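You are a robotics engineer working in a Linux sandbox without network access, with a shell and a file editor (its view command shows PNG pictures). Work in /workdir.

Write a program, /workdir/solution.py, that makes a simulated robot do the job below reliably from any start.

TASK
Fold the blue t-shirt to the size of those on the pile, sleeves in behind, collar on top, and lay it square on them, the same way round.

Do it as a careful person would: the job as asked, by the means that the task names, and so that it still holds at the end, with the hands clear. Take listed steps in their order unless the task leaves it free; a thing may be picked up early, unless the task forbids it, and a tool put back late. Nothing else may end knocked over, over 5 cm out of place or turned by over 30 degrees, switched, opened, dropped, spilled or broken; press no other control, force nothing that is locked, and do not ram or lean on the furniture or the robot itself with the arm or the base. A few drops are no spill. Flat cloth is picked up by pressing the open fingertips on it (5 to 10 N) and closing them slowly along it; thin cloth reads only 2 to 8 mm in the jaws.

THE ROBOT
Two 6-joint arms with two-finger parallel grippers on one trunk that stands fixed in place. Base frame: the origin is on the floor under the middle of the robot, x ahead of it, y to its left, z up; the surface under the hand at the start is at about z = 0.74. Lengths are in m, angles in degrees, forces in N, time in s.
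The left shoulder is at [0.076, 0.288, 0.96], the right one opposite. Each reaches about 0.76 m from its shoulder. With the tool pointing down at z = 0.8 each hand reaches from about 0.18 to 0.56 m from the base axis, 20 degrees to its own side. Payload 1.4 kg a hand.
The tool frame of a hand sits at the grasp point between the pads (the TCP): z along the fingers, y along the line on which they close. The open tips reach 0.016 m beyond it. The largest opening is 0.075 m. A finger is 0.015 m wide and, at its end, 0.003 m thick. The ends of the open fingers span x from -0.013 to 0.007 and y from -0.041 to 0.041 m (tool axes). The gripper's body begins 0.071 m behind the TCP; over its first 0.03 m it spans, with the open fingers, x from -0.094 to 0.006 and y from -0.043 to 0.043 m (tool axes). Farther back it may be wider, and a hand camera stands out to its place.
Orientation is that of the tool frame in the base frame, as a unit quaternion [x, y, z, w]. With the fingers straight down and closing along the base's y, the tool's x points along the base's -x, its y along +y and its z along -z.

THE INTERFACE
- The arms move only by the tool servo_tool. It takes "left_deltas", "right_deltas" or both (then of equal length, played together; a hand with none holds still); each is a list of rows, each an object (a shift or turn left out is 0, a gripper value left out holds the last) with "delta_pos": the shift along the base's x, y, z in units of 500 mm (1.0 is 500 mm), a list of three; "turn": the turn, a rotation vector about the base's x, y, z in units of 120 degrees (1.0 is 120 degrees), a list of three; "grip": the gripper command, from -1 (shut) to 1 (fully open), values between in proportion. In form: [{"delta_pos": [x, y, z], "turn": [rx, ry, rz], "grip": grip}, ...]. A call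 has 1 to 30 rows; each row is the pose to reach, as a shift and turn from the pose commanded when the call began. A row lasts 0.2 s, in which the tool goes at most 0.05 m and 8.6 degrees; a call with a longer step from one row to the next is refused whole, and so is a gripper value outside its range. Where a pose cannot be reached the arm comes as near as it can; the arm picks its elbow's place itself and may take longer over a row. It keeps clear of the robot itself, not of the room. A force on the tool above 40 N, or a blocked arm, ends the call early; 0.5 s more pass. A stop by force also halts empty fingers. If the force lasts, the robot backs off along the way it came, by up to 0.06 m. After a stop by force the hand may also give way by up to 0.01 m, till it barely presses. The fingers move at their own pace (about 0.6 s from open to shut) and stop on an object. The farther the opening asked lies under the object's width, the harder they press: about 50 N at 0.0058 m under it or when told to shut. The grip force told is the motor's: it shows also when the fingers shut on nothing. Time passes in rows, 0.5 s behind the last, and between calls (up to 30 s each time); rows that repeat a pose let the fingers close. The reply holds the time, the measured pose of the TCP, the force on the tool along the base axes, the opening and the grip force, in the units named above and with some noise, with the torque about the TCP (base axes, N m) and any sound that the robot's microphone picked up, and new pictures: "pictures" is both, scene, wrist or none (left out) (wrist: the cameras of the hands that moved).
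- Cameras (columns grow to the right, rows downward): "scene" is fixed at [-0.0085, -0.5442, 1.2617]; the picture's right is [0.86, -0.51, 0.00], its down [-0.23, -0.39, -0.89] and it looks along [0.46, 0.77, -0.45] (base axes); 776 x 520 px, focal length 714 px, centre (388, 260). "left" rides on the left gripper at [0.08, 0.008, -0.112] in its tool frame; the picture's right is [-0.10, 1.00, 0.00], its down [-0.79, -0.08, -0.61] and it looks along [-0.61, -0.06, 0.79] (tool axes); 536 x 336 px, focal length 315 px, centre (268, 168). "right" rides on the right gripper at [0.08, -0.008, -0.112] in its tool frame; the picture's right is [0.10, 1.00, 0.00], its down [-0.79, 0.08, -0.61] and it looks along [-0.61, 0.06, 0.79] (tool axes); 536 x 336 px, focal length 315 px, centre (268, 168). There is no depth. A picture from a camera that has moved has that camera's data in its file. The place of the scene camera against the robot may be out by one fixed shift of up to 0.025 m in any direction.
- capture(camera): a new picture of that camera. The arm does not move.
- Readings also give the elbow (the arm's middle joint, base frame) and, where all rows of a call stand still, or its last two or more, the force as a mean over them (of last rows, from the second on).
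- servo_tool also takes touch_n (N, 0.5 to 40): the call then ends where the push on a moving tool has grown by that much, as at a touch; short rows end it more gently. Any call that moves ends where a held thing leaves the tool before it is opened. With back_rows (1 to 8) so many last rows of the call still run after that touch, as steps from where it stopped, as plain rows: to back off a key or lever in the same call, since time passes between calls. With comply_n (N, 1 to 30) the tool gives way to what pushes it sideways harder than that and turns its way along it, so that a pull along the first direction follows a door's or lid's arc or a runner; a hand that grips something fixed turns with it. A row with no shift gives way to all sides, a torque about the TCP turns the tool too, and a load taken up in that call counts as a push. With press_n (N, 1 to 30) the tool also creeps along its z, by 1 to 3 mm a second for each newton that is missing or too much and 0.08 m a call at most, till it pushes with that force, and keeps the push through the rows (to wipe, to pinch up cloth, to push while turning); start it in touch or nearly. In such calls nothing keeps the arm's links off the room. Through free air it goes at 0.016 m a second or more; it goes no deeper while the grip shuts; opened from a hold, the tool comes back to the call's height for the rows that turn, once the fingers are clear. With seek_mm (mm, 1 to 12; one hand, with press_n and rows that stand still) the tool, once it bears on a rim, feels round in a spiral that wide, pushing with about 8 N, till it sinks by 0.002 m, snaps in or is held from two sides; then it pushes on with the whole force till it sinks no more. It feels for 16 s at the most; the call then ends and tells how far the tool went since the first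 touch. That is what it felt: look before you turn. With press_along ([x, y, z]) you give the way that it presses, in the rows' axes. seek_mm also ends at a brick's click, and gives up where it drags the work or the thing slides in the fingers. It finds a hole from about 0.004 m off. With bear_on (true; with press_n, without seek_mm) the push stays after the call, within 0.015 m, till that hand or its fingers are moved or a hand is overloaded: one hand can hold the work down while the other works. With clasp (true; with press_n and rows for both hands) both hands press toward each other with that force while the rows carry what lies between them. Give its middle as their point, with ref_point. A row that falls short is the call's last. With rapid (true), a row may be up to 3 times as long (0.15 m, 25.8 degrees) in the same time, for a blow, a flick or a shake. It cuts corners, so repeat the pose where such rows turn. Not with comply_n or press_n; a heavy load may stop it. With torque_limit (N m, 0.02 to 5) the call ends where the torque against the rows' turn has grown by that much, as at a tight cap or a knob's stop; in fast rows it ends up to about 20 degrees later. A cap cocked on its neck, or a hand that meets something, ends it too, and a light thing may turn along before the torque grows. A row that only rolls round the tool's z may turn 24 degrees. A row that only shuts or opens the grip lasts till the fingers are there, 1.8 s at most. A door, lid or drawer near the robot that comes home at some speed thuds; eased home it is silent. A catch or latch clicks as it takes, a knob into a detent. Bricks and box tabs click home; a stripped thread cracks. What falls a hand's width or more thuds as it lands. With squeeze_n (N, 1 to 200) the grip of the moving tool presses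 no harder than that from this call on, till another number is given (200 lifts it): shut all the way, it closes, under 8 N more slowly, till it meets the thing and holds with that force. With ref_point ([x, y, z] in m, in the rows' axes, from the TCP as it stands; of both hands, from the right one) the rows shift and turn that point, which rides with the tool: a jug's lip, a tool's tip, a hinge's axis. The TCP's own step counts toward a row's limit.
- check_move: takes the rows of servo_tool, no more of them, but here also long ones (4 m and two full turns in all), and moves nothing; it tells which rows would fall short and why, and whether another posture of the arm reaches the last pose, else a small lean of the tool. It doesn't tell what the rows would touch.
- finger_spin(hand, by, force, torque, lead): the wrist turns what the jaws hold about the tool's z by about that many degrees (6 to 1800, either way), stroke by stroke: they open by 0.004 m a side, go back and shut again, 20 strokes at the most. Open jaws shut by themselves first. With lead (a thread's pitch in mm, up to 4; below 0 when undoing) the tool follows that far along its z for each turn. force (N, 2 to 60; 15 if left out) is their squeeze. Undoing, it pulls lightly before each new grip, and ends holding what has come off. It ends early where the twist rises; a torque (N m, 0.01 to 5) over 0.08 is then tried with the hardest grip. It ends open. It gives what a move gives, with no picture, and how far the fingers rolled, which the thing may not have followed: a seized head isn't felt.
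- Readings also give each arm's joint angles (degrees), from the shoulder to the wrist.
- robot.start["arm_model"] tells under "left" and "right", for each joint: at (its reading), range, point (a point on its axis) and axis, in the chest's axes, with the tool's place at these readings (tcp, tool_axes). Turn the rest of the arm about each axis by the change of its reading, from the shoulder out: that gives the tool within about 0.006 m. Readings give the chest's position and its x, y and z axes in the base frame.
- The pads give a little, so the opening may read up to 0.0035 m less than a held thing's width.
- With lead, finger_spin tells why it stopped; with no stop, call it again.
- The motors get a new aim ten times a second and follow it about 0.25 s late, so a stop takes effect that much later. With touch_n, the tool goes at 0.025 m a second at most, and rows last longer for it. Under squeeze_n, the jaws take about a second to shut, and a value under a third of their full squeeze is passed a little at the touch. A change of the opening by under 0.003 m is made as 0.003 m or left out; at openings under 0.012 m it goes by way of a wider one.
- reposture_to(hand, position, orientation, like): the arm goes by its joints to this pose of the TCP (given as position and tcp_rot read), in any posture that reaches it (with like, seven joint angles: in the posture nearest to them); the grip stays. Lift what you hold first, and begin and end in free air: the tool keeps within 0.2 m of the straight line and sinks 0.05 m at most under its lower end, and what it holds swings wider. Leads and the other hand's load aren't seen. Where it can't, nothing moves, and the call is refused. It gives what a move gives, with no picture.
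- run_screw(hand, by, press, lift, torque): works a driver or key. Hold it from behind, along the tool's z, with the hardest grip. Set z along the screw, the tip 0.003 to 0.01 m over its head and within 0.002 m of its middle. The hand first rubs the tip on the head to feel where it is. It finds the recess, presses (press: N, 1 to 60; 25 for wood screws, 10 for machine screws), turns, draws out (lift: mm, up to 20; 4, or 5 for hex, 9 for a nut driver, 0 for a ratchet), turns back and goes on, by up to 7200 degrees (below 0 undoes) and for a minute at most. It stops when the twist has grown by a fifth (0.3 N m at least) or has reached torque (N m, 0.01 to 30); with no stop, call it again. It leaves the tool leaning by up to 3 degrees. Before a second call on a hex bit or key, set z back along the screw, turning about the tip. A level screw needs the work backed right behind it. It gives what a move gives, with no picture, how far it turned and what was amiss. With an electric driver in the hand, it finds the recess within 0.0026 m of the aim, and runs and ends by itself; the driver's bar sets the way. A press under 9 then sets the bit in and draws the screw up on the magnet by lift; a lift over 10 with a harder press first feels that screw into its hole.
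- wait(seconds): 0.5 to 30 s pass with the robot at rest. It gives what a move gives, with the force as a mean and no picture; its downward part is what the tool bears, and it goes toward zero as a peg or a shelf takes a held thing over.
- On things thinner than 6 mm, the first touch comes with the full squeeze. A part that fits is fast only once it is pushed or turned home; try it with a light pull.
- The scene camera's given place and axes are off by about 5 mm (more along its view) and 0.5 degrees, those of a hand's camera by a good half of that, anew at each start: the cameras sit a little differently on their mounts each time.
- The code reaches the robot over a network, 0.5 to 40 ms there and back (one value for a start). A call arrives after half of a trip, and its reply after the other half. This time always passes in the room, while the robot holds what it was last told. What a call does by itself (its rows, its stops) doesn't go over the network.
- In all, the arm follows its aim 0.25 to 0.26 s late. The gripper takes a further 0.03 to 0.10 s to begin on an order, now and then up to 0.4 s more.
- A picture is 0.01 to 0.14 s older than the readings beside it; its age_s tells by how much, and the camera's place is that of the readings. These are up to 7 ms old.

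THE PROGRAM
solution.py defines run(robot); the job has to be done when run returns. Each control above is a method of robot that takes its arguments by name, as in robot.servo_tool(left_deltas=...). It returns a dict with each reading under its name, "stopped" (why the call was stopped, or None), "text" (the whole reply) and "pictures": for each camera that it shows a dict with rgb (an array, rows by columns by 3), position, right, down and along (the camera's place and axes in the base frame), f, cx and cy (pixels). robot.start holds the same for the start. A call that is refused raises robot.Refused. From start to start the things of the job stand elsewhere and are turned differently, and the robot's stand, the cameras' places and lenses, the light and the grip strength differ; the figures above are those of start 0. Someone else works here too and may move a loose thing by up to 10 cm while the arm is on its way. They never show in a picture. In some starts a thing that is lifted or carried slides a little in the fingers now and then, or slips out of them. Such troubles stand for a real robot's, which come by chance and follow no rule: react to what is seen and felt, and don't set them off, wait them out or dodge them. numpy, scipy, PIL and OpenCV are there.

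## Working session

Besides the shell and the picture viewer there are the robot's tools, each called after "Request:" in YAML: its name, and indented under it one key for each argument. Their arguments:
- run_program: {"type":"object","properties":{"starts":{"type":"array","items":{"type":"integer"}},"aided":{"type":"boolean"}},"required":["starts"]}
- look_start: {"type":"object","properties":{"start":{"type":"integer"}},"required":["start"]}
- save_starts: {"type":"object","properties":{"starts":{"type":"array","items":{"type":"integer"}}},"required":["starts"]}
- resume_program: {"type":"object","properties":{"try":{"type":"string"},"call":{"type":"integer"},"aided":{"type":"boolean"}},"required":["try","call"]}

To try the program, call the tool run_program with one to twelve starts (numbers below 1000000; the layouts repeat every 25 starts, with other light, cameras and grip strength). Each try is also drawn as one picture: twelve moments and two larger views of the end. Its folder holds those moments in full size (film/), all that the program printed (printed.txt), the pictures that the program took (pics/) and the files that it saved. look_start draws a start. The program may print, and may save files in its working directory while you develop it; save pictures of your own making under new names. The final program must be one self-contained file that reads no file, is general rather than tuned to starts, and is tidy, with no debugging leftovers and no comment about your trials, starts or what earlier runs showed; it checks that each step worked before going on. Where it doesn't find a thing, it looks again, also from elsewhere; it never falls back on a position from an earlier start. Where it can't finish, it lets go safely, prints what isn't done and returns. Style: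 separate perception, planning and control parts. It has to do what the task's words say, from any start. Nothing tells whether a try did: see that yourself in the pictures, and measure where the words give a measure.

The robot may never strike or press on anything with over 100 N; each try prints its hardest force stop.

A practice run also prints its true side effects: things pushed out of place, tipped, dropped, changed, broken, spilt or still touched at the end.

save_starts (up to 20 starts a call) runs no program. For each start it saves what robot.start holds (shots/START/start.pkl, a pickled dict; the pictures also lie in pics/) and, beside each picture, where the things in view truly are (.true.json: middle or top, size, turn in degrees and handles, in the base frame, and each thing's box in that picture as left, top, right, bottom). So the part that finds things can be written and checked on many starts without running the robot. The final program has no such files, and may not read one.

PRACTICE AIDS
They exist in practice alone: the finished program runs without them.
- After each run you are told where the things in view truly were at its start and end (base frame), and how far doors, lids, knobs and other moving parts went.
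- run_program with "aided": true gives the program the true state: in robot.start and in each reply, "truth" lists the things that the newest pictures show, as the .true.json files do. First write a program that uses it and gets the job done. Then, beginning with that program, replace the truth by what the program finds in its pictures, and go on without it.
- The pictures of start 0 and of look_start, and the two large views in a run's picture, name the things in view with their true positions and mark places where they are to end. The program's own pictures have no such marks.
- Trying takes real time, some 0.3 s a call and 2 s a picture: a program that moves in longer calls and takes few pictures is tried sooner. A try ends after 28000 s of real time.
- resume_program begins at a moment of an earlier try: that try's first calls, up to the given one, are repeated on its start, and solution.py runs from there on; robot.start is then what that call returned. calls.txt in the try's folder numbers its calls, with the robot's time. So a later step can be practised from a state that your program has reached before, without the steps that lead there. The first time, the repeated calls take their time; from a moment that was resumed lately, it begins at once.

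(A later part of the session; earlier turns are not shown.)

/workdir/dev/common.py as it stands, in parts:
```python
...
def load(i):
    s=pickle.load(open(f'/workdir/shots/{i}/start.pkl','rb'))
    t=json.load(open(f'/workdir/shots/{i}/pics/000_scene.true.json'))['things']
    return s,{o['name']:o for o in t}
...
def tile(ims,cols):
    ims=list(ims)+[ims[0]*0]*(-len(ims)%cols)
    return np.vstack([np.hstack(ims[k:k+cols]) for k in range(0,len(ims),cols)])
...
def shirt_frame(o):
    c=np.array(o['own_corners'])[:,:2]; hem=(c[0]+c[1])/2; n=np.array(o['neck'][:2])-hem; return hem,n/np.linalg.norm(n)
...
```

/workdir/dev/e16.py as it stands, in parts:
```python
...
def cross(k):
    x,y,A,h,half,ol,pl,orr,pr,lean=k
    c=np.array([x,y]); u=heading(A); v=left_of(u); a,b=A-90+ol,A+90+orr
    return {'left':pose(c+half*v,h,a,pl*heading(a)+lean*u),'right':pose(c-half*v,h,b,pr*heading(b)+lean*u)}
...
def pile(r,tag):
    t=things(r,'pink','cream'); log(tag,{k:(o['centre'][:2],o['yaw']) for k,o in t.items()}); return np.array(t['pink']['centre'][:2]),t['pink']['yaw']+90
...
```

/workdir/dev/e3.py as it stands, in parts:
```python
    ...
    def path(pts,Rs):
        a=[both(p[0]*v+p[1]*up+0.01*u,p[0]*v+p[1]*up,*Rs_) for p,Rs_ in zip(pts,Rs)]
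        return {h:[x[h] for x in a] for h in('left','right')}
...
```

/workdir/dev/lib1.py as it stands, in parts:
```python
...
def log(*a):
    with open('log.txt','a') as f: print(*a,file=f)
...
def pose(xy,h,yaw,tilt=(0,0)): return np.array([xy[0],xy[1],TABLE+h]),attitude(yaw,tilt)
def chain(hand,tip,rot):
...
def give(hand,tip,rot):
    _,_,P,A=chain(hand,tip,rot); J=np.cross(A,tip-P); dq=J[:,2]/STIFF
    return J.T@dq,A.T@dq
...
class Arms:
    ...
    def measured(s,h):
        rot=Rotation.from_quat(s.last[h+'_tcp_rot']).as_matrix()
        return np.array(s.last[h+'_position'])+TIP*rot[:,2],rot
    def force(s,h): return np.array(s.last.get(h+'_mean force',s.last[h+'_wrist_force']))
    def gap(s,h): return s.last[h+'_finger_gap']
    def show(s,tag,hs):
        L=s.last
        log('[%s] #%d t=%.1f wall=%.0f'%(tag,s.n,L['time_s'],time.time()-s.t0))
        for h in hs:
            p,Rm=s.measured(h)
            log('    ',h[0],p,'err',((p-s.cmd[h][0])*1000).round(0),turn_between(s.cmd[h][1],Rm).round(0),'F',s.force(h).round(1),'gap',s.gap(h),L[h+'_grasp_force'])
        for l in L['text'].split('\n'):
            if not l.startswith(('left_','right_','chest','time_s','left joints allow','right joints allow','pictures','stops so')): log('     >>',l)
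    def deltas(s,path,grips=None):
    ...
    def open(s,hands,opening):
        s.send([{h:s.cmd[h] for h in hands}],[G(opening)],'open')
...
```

View /workdir/v/a.png

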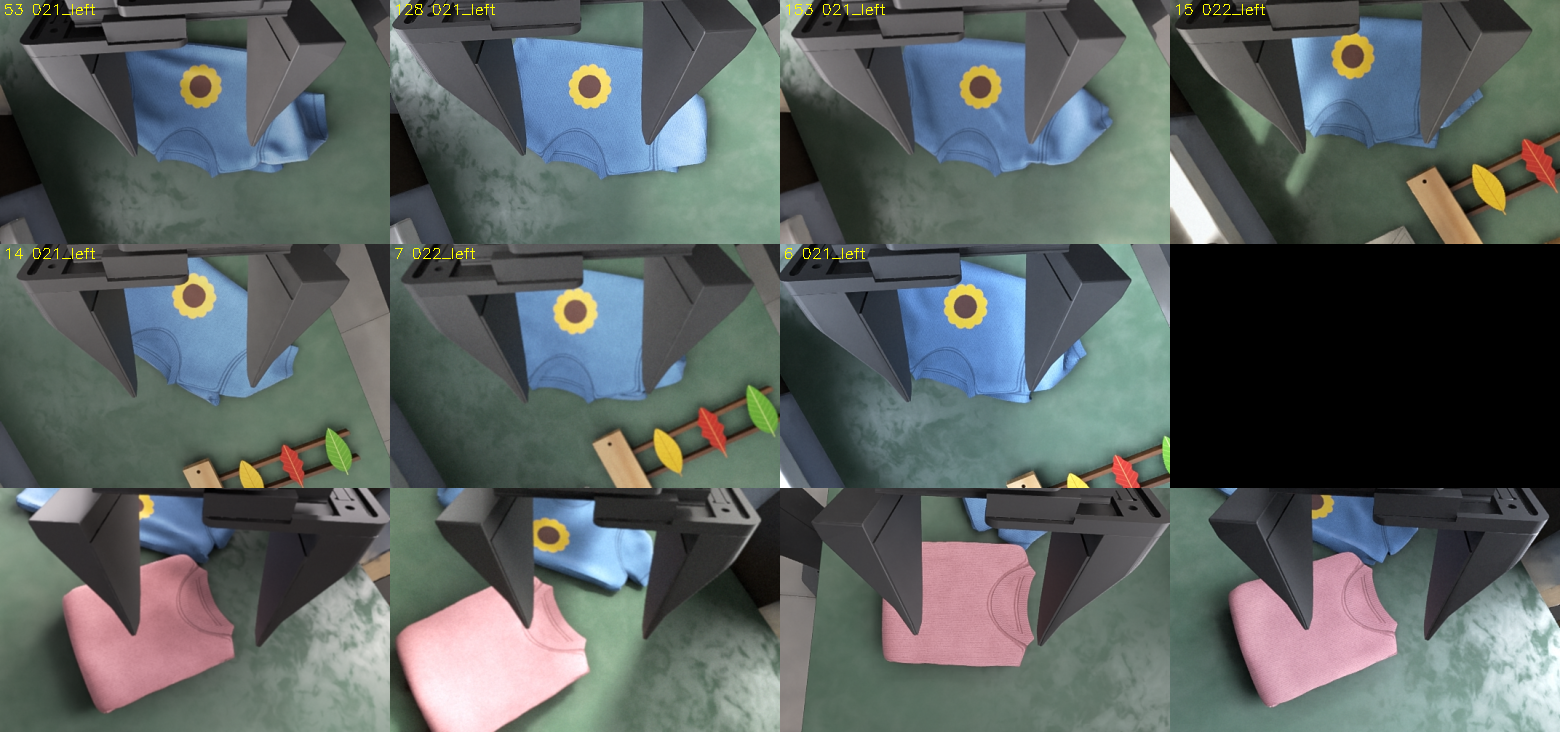

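```bash
mkdir -p /workdir/src; cd /workdir; cat > src/a_geometry.py <<'E'
"""Fold the blue t-shirt and lay it on the pile.

The shirt is folded by hanging it from a fold line and laying it down again, first across
(hem half behind), then lengthwise (sleeves behind). The second lay is made straight onto the
pile. Both hands are needed for it, so the pile is slid to where both reach, and back afterwards.

Parts: geometry, perception, planning, control, job. Lengths are in m, angles in degrees.
"""
from typing import NamedTuple

import cv2
import numpy as np
from scipy.ndimage import gaussian_filter1d, map_coordinates, minimum_filter1d
from scipy.spatial.transform import Rotation


class Unfinished(Exception):
    """The job cannot go on; the message says why."""


# ======================================================================================
# Geometry
# ======================================================================================

HANDS = ("left", "right")
TABLE = 0.74
UP = np.array([0.0, 0.0, 1.0])
TIP = 0.016                                   # from the TCP to the fingertips
WIDE_OPEN = 0.075
SHOULDER = {"left": np.array([0.06, 0.3, 0.96]), "right": np.array([0.06, -0.3, 0.96])}
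UPPER_ARM, FOREARM, WRIST_LINK = 0.264, 0.2523, 0.0738
WRIST_TO_TIP = np.array([0.0435, 0.0, 0.1827])    # tool axes
ELBOW_BEND = 13.77                            # the forearm's crank at a reading of zero


def heading(angle):
    return np.array([np.cos(np.radians(angle)), np.sin(np.radians(angle))])


def bearing(direction):
    return float(np.degrees(np.arctan2(direction[1], direction[0])))


def turn(vector):
    return Rotation.from_rotvec(vector, degrees=True).as_matrix()


def turn_between(a, b):
    return Rotation.from_matrix(b @ a.T).as_rotvec(degrees=True)


class Frame(NamedTuple):
    """Where a garment lies: u runs towards its collar, v to the left of that."""
    x: float
    y: float
    angle: float

    @property
    def xy(self):
        return np.array([self.x, self.y])

    @property
    def axes(self):
        return np.array([heading(self.angle), heading(self.angle + 90)])

    def world(self, points):
        return self.xy + np.asarray(points) @ self.axes

    def local(self, points):
        return (np.asarray(points) - self.xy) @ self.axes.T

    def shifted(self, u, v=0.0):
        return Frame(*self.world((u, v)), self.angle)

    def distance(self, other, span=0.15):
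        """How far a point within `span` of the origin moves between the two frames."""
        return np.linalg.norm(self.xy - other.xy) + span * np.radians(abs(self.angle - other.angle))


class Pose(NamedTuple):
    """A hand: the point between its fingertips and the tool's axes as columns."""
    tip: np.ndarray
    rot: np.ndarray

    def moved(self, shift, rotation=(0, 0, 0)):
        return Pose(self.tip + shift, turn(rotation) @ self.rot)


def hand_pose(xy, height, yaw, tilt=(0, 0)):
    """Fingers down, camera looking along `yaw`, tips swung out by the level vector `tilt`."""
    rot = turn([tilt[1], -tilt[0], 0]) @ turn([0, 0, yaw]) @ np.diag([-1.0, 1.0, -1.0])
    return Pose(np.array([xy[0], xy[1], TABLE + height]), rot)


def read_pose(reading, hand):
    rot = Rotation.from_quat(reading[hand + "_tcp_rot"]).as_matrix()
    return Pose(np.array(reading[hand + "_position"]) + TIP * rot[:, 2], rot)


class Posture:
    """The joints of an arm at a pose: their angles, axes and lever on the fingertips."""

    def __init__(self, hand, pose):
        base, along = SHOULDER[hand], pose.rot[:, 2]
        wrist = pose.tip - pose.rot @ WRIST_TO_TIP
        azimuth = bearing(wrist - base)
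        out, self.side = np.append(heading(azimuth), 0), np.append(heading(azimuth + 90), 0)
        pitch = np.arctan2(along @ out, along[2]) % (2 * np.pi)
        link = np.sin(pitch) * out + np.cos(pitch) * UP
        shoulder, knuckle = base + 0.02 * out, wrist - WRIST_LINK * link
        span = knuckle - shoulder
        self.stretch = np.linalg.norm(span)
        bend = np.arccos(np.clip((self.stretch ** 2 - UPPER_ARM ** 2 - FOREARM ** 2)
                                 / (2 * UPPER_ARM * FOREARM), -1, 1))
        lift = (np.arctan2(span @ out, span[2])
                - np.arctan2(FOREARM * np.sin(bend), UPPER_ARM + FOREARM * np.cos(bend)))
        elbow = shoulder + UPPER_ARM * (np.sin(lift) * out + np.cos(lift) * UP)
        swing = np.cross(link, self.side)
        self.elbow = np.degrees(bend) + ELBOW_BEND
        self.wrist = np.degrees(pitch - lift) - self.elbow
        self.roll = bearing([-swing @ pose.rot[:, 0], swing @ pose.rot[:, 1]])
        self.axes = np.array([UP, self.side, self.side, self.side, swing, along])
        self.levers = np.cross(self.axes, pose.tip - [base, shoulder, elbow, knuckle, wrist, wrist])

    @property
    def reachable(self):
        return self.stretch < 0.503 and self.wrist < 83 and self.elbow < 170

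    def effect(self, changes):
        """Shift and turn of the fingertips for small changes of the joint angles."""
        return np.radians(changes) @ self.levers, changes @ self.axes


E
cat > src/b_perception.py <<'E'
# ======================================================================================
# Perception
# ======================================================================================

def mirrored(half):
    """A whole outline from its left half, which runs from the near edge to the collar."""
    return np.array(half + [(u, -v) for u, v in half[::-1] if v], float)


class Shape:
    """What a garment looks like from above, in its own frame.

    `firm` tells which outline points keep their place, `slack` how well they do, `heights`
    where the sides begin and end, and `badge` how far along u the printed flower is.
    """
    BADGE_RADIUS = 0.039

    def __init__(self, name, colour, outline, heights, slack, badge=None, firm=lambda u, v: True):
        self.name, self.colour, self.outline = name, colour, outline
        self.heights, self.slack, self.badge = heights, slack, badge
        marks = []                                    # u, v, outward normal, lower height
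        for a, b in zip(outline, np.roll(outline, -1, 0)):
            count = max(1, int(np.linalg.norm(b - a) / 0.008))
            normal = heading(bearing(b - a) + 90)
            points = a + np.outer((np.arange(count) + 0.5) / count, b - a)
            marks += [(*p, *normal, heights[0]) for p in points if firm(*p)]
        if badge is not None:
            rim = [heading(a) for a in np.linspace(0, 360, 32, endpoint=False)]
            marks += [(*((badge, 0) + self.BADGE_RADIUS * d), *-d, heights[1]) for d in rim]
        marks = np.array(marks)
        self.points, self.normals, self.lower = marks[:, :2], marks[:, 2:4], marks[:, 4]
        self.middle = (outline[:, 0].min() + outline[:, 0].max()) / 2

    def silhouette(self, frame, eye):
        """Points of the edge seen from `eye`, and points a little further along that edge."""
        points, normals = frame.world(self.points), self.normals @ frame.axes
        facing = ((eye[:2] - points) * normals).sum(1) > 0
        z = TABLE + np.where(facing, self.lower, self.heights[1])
        return np.c_[points, z], np.c_[points + 0.002 * normals[:, ::-1] * (1, -1), z]

    def template(self, angle, cell):
        """Positive on the garment, negative round it and on its print; centred on its middle."""
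        frame = Frame(0, 0, angle).shifted(-self.middle)
        outline = frame.world(self.outline) / cell
        half = int(np.abs(outline).max()) + 9
        inside = np.zeros((2 * half + 1,) * 2, np.uint8)
        cv2.fillPoly(inside, [np.round(outline + half).astype(np.int32)], 1)
        template = np.where(inside, 1.0, -1.5) * cv2.dilate(inside, np.ones((15, 15), np.uint8))
        if self.badge is not None:
            centre = np.round(frame.world((self.badge, 0)) / cell + half).astype(int)
            cv2.circle(template, tuple(centre.tolist()), round(self.BADGE_RADIUS / cell), -3.0, -1)
        return template.astype(np.float32)


SHIRT_OUTLINE = [(0, 0.1665), (0.26, 0.165), (0.245, 0.205), (0.344, 0.252), (0.405, 0.137),
                 (0.435, 0.066), (0.449, 0.054), (0.434, 0)]
HALVED_OUTLINE = [(0, 0.165), (0.03, 0.195), (0.125, 0.22), (0.2, 0.16), (0.211, 0.066),
                  (0.225, 0.054), (0.211, 0)]
PILE_OUTLINE = [(-0.1145, 0.086), (-0.106, 0.0935), (0.088, 0.0935), (0.101, 0.066),
                (0.1145, 0.054), (0.1, 0)]
PILE_HEIGHT, PILE_WIDTH, PILE_LENGTH = 0.042, 0.189, 0.229

FLAT_SHIRT = Shape("the blue t-shirt", "blue", mirrored(SHIRT_OUTLINE), (0.003, 0.006), 0.002, badge=0.289)
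HALVED_SHIRT = Shape("the half-folded t-shirt", "blue", mirrored(HALVED_OUTLINE), (0.007, 0.013), 0.004,
                     badge=0.065, firm=lambda u, v: abs(v) < (0.13 if u < 0.1 else 0.06))
PILE = Shape("the pile", "pink", mirrored(PILE_OUTLINE), (0.028, 0.036), 0.002)


class Calibration:
    """How the arms and their cameras differ from the readings, as a Gaussian belief.

    For each hand: six joint offsets, then the camera's turn and shift on its mount.
    """
    SPREAD = np.array([1.5, 2.5, 3, 3, 3, 4] + [0.3] * 3 + [0.002] * 3)
    DRIFT = np.array([0.12] * 6 + [0] * 6)
    TIP_SPREAD = 0.008

    def __init__(self):
        self.mean = np.zeros(24)
        information = np.diag(np.tile(self.SPREAD, 2) ** -2.0)
        for hand, side in zip(HANDS, (1, -1)):
            joints = slice(self.part(hand).start, self.part(hand).start + 6)
            for x, y, height in ((0.3, 0.15, 0.2), (0.45, 0.15, 0.05), (0.35, 0.35, 0.05)):
                levers = np.radians(Posture(hand, hand_pose((x, side * y), height, 0)).levers)
                information[joints, joints] += levers @ levers.T / self.TIP_SPREAD ** 2
        self.covariance = np.linalg.inv(information)

    @staticmethod
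    def part(hand):
        return slice(12 * HANDS.index(hand), 12 * HANDS.index(hand) + 12)

    def error(self, hand, pose):
        """Shift and turn from where a hand is read to be to where it is."""
        return Posture(hand, pose).effect(self.mean[self.part(hand)][:6])

    def learn(self, mean, covariance):
        self.mean, self.covariance = mean, covariance + np.diag(np.tile(self.DRIFT, 2) ** 2)


class View:
    """One picture of a hand's camera."""
    FINGER = np.array([(0.007, 0, 0.016), (-0.013, 0, 0.016), (0.007, 0.0035, 0.016),
                       (0.006, 0, -0.071), (-0.07, 0, -0.071), (0.006, 0.0285, -0.06)])
    PALM = np.array([(0.006, 0.12, -0.062), (0.006, -0.12, -0.062), (-0.09, 0.14, -0.1), (-0.09, -0.14, -0.1)])

    def __init__(self, reading, hand):
        picture = reading["pictures"][hand]
        self.hand, self.pose = hand, read_pose(reading, hand)
        self.posture = Posture(hand, self.pose)
        self.eye = np.array(picture["position"])
        self.axes = np.array([picture["right"], picture["down"], picture["along"]])
        self.focal, self.centre = picture["f"], np.array([picture["cx"], picture["cy"]])
        rgb = cv2.GaussianBlur(picture["rgb"].astype(np.float32), (0, 0), 0.8)
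        gripper = self._gripper(rgb.shape[:2], reading[hand + "_finger_gap"])
        self.clear = 1.0 - cv2.dilate(gripper, np.ones((23, 23), np.uint8))
        self.clear[[0, -1]] = self.clear[:, [0, -1]] = 0
        red, green, blue = np.moveaxis(np.log(rgb + 4), 2, 0)
        self.contrast = {"blue": blue - 0.75 * green, "pink": red - 0.75 * green}
        blueness = blue - 0.5 * (green + red)
        blueness -= np.clip(np.median(blueness[gripper > 0]), -0.1, 0.1)
        tints = {"blue": np.tanh((blueness - 0.16) / 0.1),
                 "pink": np.tanh((red + 0.7 * blue - 1.7 * green - 0.08) / 0.08)}
        burnt = {"blue": rgb[..., 2] > 250, "pink": rgb[..., 0] > 250}
        self.evidence = {c: np.where(burnt[c], np.maximum(tints[c], 0), tints[c]) for c in tints}

    def _gripper(self, size, gap):
        mask = np.zeros(size, np.uint8)
        finger = self.FINGER + (0, gap / 2, 0)
        for part in (finger, finger * (1, -1, 1), self.PALM):
            pixels = self.project(self.pose.tip + (part - (0, 0, TIP)) @ self.pose.rot.T, np.zeros(12))
            cv2.fillConvexPoly(mask, cv2.convexHull(pixels.astype(np.int32)), 1)
        return mask

    def camera(self, errors, wobble=0.0):
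        """The camera's true place and axes, given this arm's part of the calibration."""
        shift, rotation = self.posture.effect(errors[:6])
        swing = turn(rotation + wobble)
        eye = self.pose.tip + shift + swing @ (self.eye - self.pose.tip + self.pose.rot @ errors[9:12])
        return eye, self.axes @ (swing @ turn(self.pose.rot @ errors[6:9])).T

    def project(self, points, errors, wobble=0.0):
        eye, axes = self.camera(errors, wobble)
        local = (points - eye) @ axes.T
        return self.centre + self.focal * local[..., :2] / np.maximum(local[..., 2:], 1e-3)

    @staticmethod
    def sample(image, pixels, order=1):
        return map_coordinates(image, [pixels[..., 1] - 0.5, pixels[..., 0] - 0.5], order=order)

    def edges(self, colour, pixels, normals, window):
        """For each pixel: is it in sight, does the colour end within the window, and how far out."""
        steps = np.arange(-window - 4, window + 5)
        probes = pixels[:, None] + steps[None, :, None] * normals[:, None]
        drop = -gaussian_filter1d(self.sample(self.contrast[colour], probes), 1.3, axis=1, order=1)
        clear = minimum_filter1d(self.sample(self.clear, probes, 0), 7, axis=1)
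        drop, clear, steps = (drop * clear)[:, 3:-3], clear[:, 3:-3], steps[3:-3]
        best = 1 + drop[:, 1:-1].argmax(1)
        before, peak, after = (drop[np.arange(len(drop)), best + k] for k in (-1, 0, 1))
        offset = steps[best] + 0.5 * (before - after) / np.minimum(before - 2 * peak + after, -1e-6)
        in_sight = clear[:, window + 1] > 0
        found = in_sight & (peak > 0.022) & (np.minimum(before, after) > 0) & (peak >= np.maximum(before, after))
        return in_sight, found, np.where(found, offset, 0.0)


def evidence_map(views, calibration, colour, places, height):
    """How much the given places look like that colour: 1 surely, -1 surely not, 0 unseen."""
    points = np.dstack([places, np.full(places.shape[:2], TABLE + height)])
    total, seen = np.zeros(places.shape[:2]), np.zeros(places.shape[:2])
    for view in views:
        pixels = view.project(points, calibration.mean[calibration.part(view.hand)])
        clear = view.sample(view.clear, pixels, 0)
        total += clear * view.sample(view.evidence[colour], pixels)
        seen += clear
    return (total / np.maximum(seen, 1)).astype(np.float32)


def search(shape, views, calibration, near=None, cell=0.005):
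    """The rough frame of a shape on the table, preferring places near an earlier frame."""
    places = np.dstack(np.meshgrid(np.arange(0.1, 0.9, cell), np.arange(-0.8, 0.7, cell)))
    evidence = evidence_map(views, calibration, shape.colour, places, shape.heights[1])
    pull, ahead = 0.0, 0.0
    if near is not None:
        pull, ahead = np.linalg.norm(places - near.world((shape.middle, 0)), axis=2) / 0.1, near.angle
    best = (-np.inf, None)
    for angle in ahead + np.arange(-45, 46, 3):
        template = shape.template(angle, cell)
        score = cv2.filter2D(evidence, -1, template, borderType=cv2.BORDER_CONSTANT) / np.abs(template).sum()
        score = score - 0.02 * (pull + abs(angle - ahead) / 45)
        cell_index = np.unravel_index(score.argmax(), score.shape)
        if score[cell_index] > best[0]:
            best = (score[cell_index], Frame(*places[cell_index], angle).shifted(-shape.middle))
    return best[1]


class Sighting(NamedTuple):
    frame: Frame
    support: float          # share of the outline in sight that lies on an edge
    spread: float           # how well the frame is pinned down
    mean: np.ndarray        # the calibration that goes with the frame
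    covariance: np.ndarray


def fit(shape, frame, views, calibration, adjust):
    """Lay the shape's outline on the edges in the views; with `adjust` the calibration may give."""
    prior = np.r_[frame, calibration.mean, np.zeros(3 * len(views))]
    information = np.diag(np.r_[0.03, 0.03, 8, np.full(24, 1e-6), np.full(3 * len(views), 0.25)] ** -2)
    if adjust:
        information[3:27, 3:27] = np.linalg.inv(calibration.covariance)
    state = prior.copy()
    for window in (36, 28, 20, 12, 8, 5, 4, 4):
        rows, offsets, sighted = [], [], 0
        for number, view in enumerate(views):
            own = np.r_[0:3, 3 + np.arange(24)[calibration.part(view.hand)], 27 + 3 * number + np.arange(3)]

            def outline(values, which=0):
                points = shape.silhouette(Frame(*values[:3]), view.eye)[which]
                return view.project(points, values[3:15], values[15:])

            pixels = outline(state[own])
            along = outline(state[own], 1) - pixels
            normals = along[:, ::-1] * (1, -1) / (np.linalg.norm(along, axis=1, keepdims=True) + 1e-9)
            in_sight, found, offset = view.edges(shape.colour, pixels, normals, window)
            distance = np.linalg.norm(shape.silhouette(Frame(*state[:3]), view.eye)[0] - view.eye, axis=1)
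            noise = np.hypot(1.5, shape.slack * view.focal / distance)
            slopes = np.zeros((len(pixels), len(state)))
            for index, nudge in zip(own, 1e-6 * np.eye(len(own))):
                slopes[:, index] = ((outline(state[own] + nudge) - pixels) * normals).sum(1) / 1e-6
            rows.append((slopes / noise[:, None])[found])
            offsets.append((offset / noise)[found])
            sighted += in_sight.sum()
        rows, offsets, step = np.vstack(rows), np.concatenate(offsets), np.zeros(len(state))
        for _ in range(6):
            weights = 1 / (1 + ((offsets - rows @ step) / (window / 6)) ** 2)
            hessian = rows.T @ (rows * weights[:, None]) + information
            step = np.linalg.solve(hessian, rows.T @ (offsets * weights) + information @ (prior - state))
        state += step
    support = (np.abs(offsets - rows @ step) < 1).sum() / max(sighted, 40)
    spreads = np.sqrt(np.diag(np.linalg.inv(hessian[:3, :3])))
    spread = np.hypot(*spreads[:2]) + 0.15 * np.radians(spreads[2])
    return Sighting(Frame(*state[:3]), support, spread, state[3:27], np.linalg.inv(hessian)[3:27, 3:27])


E
cat > dev/t1.py <<'E'
import sys,time; sys.path.insert(0,'/workdir/dev'); from common import *
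exec(open('/workdir/src/a_geometry.py').read()+open('/workdir/src/b_perception.py').read())
import lib1
np.set_printoptions(suppress=True,precision=1,linewidth=200)
p=hand_pose((0.4,0.1),0.1,-40,(10,5)); P=Posture('left',p); print(P.elbow,P.wrist,P.roll,lib1.chain('left',*p)[0])
bad=[]
for i in list(range(25))+list(range(1000,1040)):
    s,t=load(i); t0=time.time()
    for h in HANDS:
        for o in json.load(open(f'/workdir/shots/{i}/pics/000_{h}.true.json'))['things']: t[o['name']]=o
    o,n=shirt_frame(t['blue t-shirt']); T=Frame(*o,bearing(n))
    views=[View(s,h) for h in HANDS]; cal=Calibration()
    f=search(FLAT_SHIRT,views,cal); g=fit(FLAT_SHIRT,f,views,cal,True)
    d=lambda f:np.r_[T.local(f.world((.22,0)))*1000-(220,0),f.angle-T.angle]
    print(i,d(f),d(g.frame),'%.2f %.1f'%(g.support,g.spread*1000),end=' | ' if i%2==0 else '\n')
print(time.time()-t0)
E
python dev/t1.py
```

```text
86.55386688206663 52.708957606878485 4.903729048263622 [-35.6  35.5  86.6  52.7   9.9   4.9]
0 [ 8.6 -6.3 -4.1] [-0.7  1.2  0.8] 0.84 1.5 | 1 [-1.8  7.   4.3] [ 2.  -4.3 -1.8] 0.87 1.1
2 [13.3  5.5 -1.8] [ 6.5  4.3 -0.4] 0.84 1.3 | 3 [-11.7  37.2   2.4] [ 2.   8.7 -0.9] 0.90 1.0
4 [ -9.  -17.   -9.1] [ 4.6 -7.9 -2.3] 0.81 1.2 | 5 [-3.   3.5  2. ] [2.2 0.1 0.4] 0.80 1.3
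6 [ 2.1 15.  -1.2] [ 1.1  2.1 -0.1] 0.89 0.9 | 7 [-14.6  -4.1  -3.5] [-2.4 -2.6  1.4] 0.81 1.3
8 [ 6.2 -6.3  1.6] [-1.5 -3.6 -1.2] 0.90 1.3 | 9 [ 24.7 -12.5  -2.6] [ 0.5 -0.2  1. ] 0.80 1.3
10 [ 8.1 -6.1 -2.5] [-2.3 -2.9 -0.7] 0.89 1.2 | 11 [-7.9  9.4  0.7] [-2.6  2.8 -0.8] 0.91 0.9
12 [ 9.  -9.5 -4.6] [-4.3 -0.2  1.1] 0.84 1.3 | 13 [  4.1 -22.6  -5.1] [ -4.8 -12.7  -1.7] 0.88 0.9
14 [ 7.9  7.3 -1.1] [-3.5 -5.9 -1.2] 0.91 0.9 | 15 [ 11.8 -26.6  -5.2] [-1.4 -1.   0.4] 0.86 1.2
16 [ -7.1 -11.1  -1.2] [-0.2 -2.5 -0.9] 0.83 1.3 | 17 [-20.8  -8.2  -1.5] [1.3 0.1 1.2] 0.89 1.3
18 [ 1.2 16.9 -0.8] [ 3.3 -0.1 -0.4] 0.84 1.2 | 19 [ 12.5 -23.3  -7.7] [-4.6 -3.3  0. ] 0.87 1.4
20 [ 2.  -2.6 -3.6] [ 4.   0.6 -1.6] 0.91 1.3 | 21 [-19.3   1.9   0. ] [2.6 2.1 0.2] 0.85 1.3
22 [ 9.7 -7.5  1.1] [ 2.2 -3.1 -1.5] 0.80 1.2 | 23 [-5.7  5.7  0.6] [ 2.2  0.2 -1.6] 0.85 1.4
24 [ 6.2 -2.4  2.4] [ 1.1 -1.3 -1.2] 0.83 1.2 | 1000 [ 8.6 -6.3 -4.1] [ 1.7 -2.3 -1. ] 0.89 1.2 | 1001 [-0.8 12.4 -1.7] [ 0.5  0.1 -1.5] 0.87 1.0
1002 [ 8.5 10.4  1.2] [-2.2 -0.5 -1.6] 0.84 1.1 | 1003 [-20.4  30.    5.4] [-2.3  1.7 -0.8] 0.92 0.9
1004 [-9.  -7.3 -6.1] [ 4.3 -5.7 -2.9] 0.86 1.4 | 1005 [-3.5  3.5  2. ] [ 3.5 -7.5 -1.3] 0.79 1.3
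1006 [ 11.8 -19.   -1.2] [-5.5  2.5  1.4] 0.82 1.1 | 1007 [ -5.3 -10.2  -3.5] [ 0.2 -3.   0.7] 0.83 1.4
1008 [16.  -7.7 -4.4] [-0.8 -0.2  0.1] 0.89 1.4 | 1009 [ 14.7 -12.8  -2.6] [-1.  -4.5 -0.2] 0.88 1.1
1010 [0.3 9.7 0.6] [-3.8 -1.3 -0.5] 0.87 0.8 | 1011 [-3.7  3.7  0.7] [-1.9 -1.  -0.7] 0.95 0.9
1012 [ 0.2  6.3 -4.6] [-1.4 -4.1  0.4] 0.80 1.3 | 1013 [ 14.8 -18.4  -5.1] [ -0.7 -12.6  -1.5] 0.90 1.0
1014 [ 3.1  2.4 -4.1] [-9.2  1.7  0.4] 0.92 0.7 | 1015 [  2.9 -19.7  -5.2] [-0.6  0.5  0.7] 0.83 1.2
1016 [-13.4 -14.4   1.8] [ 0.7 -3.  -0.4] 0.87 1.0 | 1017 [-11.1 -10.6  -1.5] [-8.  -6.7 -1.3] 0.91 0.9
1018 [-5.1 12.9 -0.8] [1.5 0.4 0.2] 0.81 1.2 | 1019 [ -3.1 -26.9   1.3] [-1.3 -9.1 -0.4] 0.89 1.2
1020 [ 2.  -2.6 -3.6] [ 1.3 -1.3 -1.6] 0.87 1.3 | 1021 [-24.   -3.4   0. ] [ 1.1 -2.  -0.8] 0.84 1.3
1022 [  9.  -12.2  -1.9] [ 7.   1.5 -0. ] 0.89 1.4 | 1023 [-0.8  4.5  0.6] [ 0.2 -0.3 -2.2] 0.83 1.3
1024 [ 9.8 13.   2.4] [ 3.3 -0.4 -1.5] 0.88 1.2 | 1025 [ 4.4  4.  -4.1] [ 1.   1.1 -0.5] 0.87 1.5
1026 [ 0.1 17.3 -1.7] [-1.   0.9 -1.4] 0.91 0.8 | 1027 [ 8.5 10.4  1.2] [-0.5  0.9 -0.7] 0.80 1.2
1028 [-29.5  34.1   5.4] [ 0.7  3.1 -1.3] 0.92 1.1 | 1029 [-9.  -7.3 -6.1] [ 3.2 -4.8 -2.7] 0.85 1.4
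1030 [-7.8 -1.2 -4. ] [1.3 0.4 1. ] 0.88 1.3 | 1031 [12.7 11.2  1.8] [ 0.  -3.  -0.5] 0.88 1.3
1032 [15.7 -3.1  2.5] [ 1.2 -0.5  2. ] 0.85 1.4 | 1033 [ 2.1 -0.5  1.6] [-1.2 -0.7 -0.6] 0.88 1.3
1034 [ 14.7 -12.8  -2.6] [ 24.5 -14.1  -5. ] 0.75 1.1 | 1035 [ 10.9 -21.5  -5.5] [-3.4 -4.1 -0.5] 0.93 1.3
1036 [-2.2 13.6  0.7] [-3.6 -0.1 -0.9] 0.92 0.7 | 1037 [ 5.2  5.9 -4.6] [-5.8 -3.1 -0.7] 0.78 1.4
1038 [  9.8 -17.7  -5.1] [ -1.  -12.3  -1.3] 0.90 0.9 | 1039 [ 7.9  7.3 -1.1] [-7.2 -3.4 -0.8] 0.93 0.8
0.10549807548522949
```

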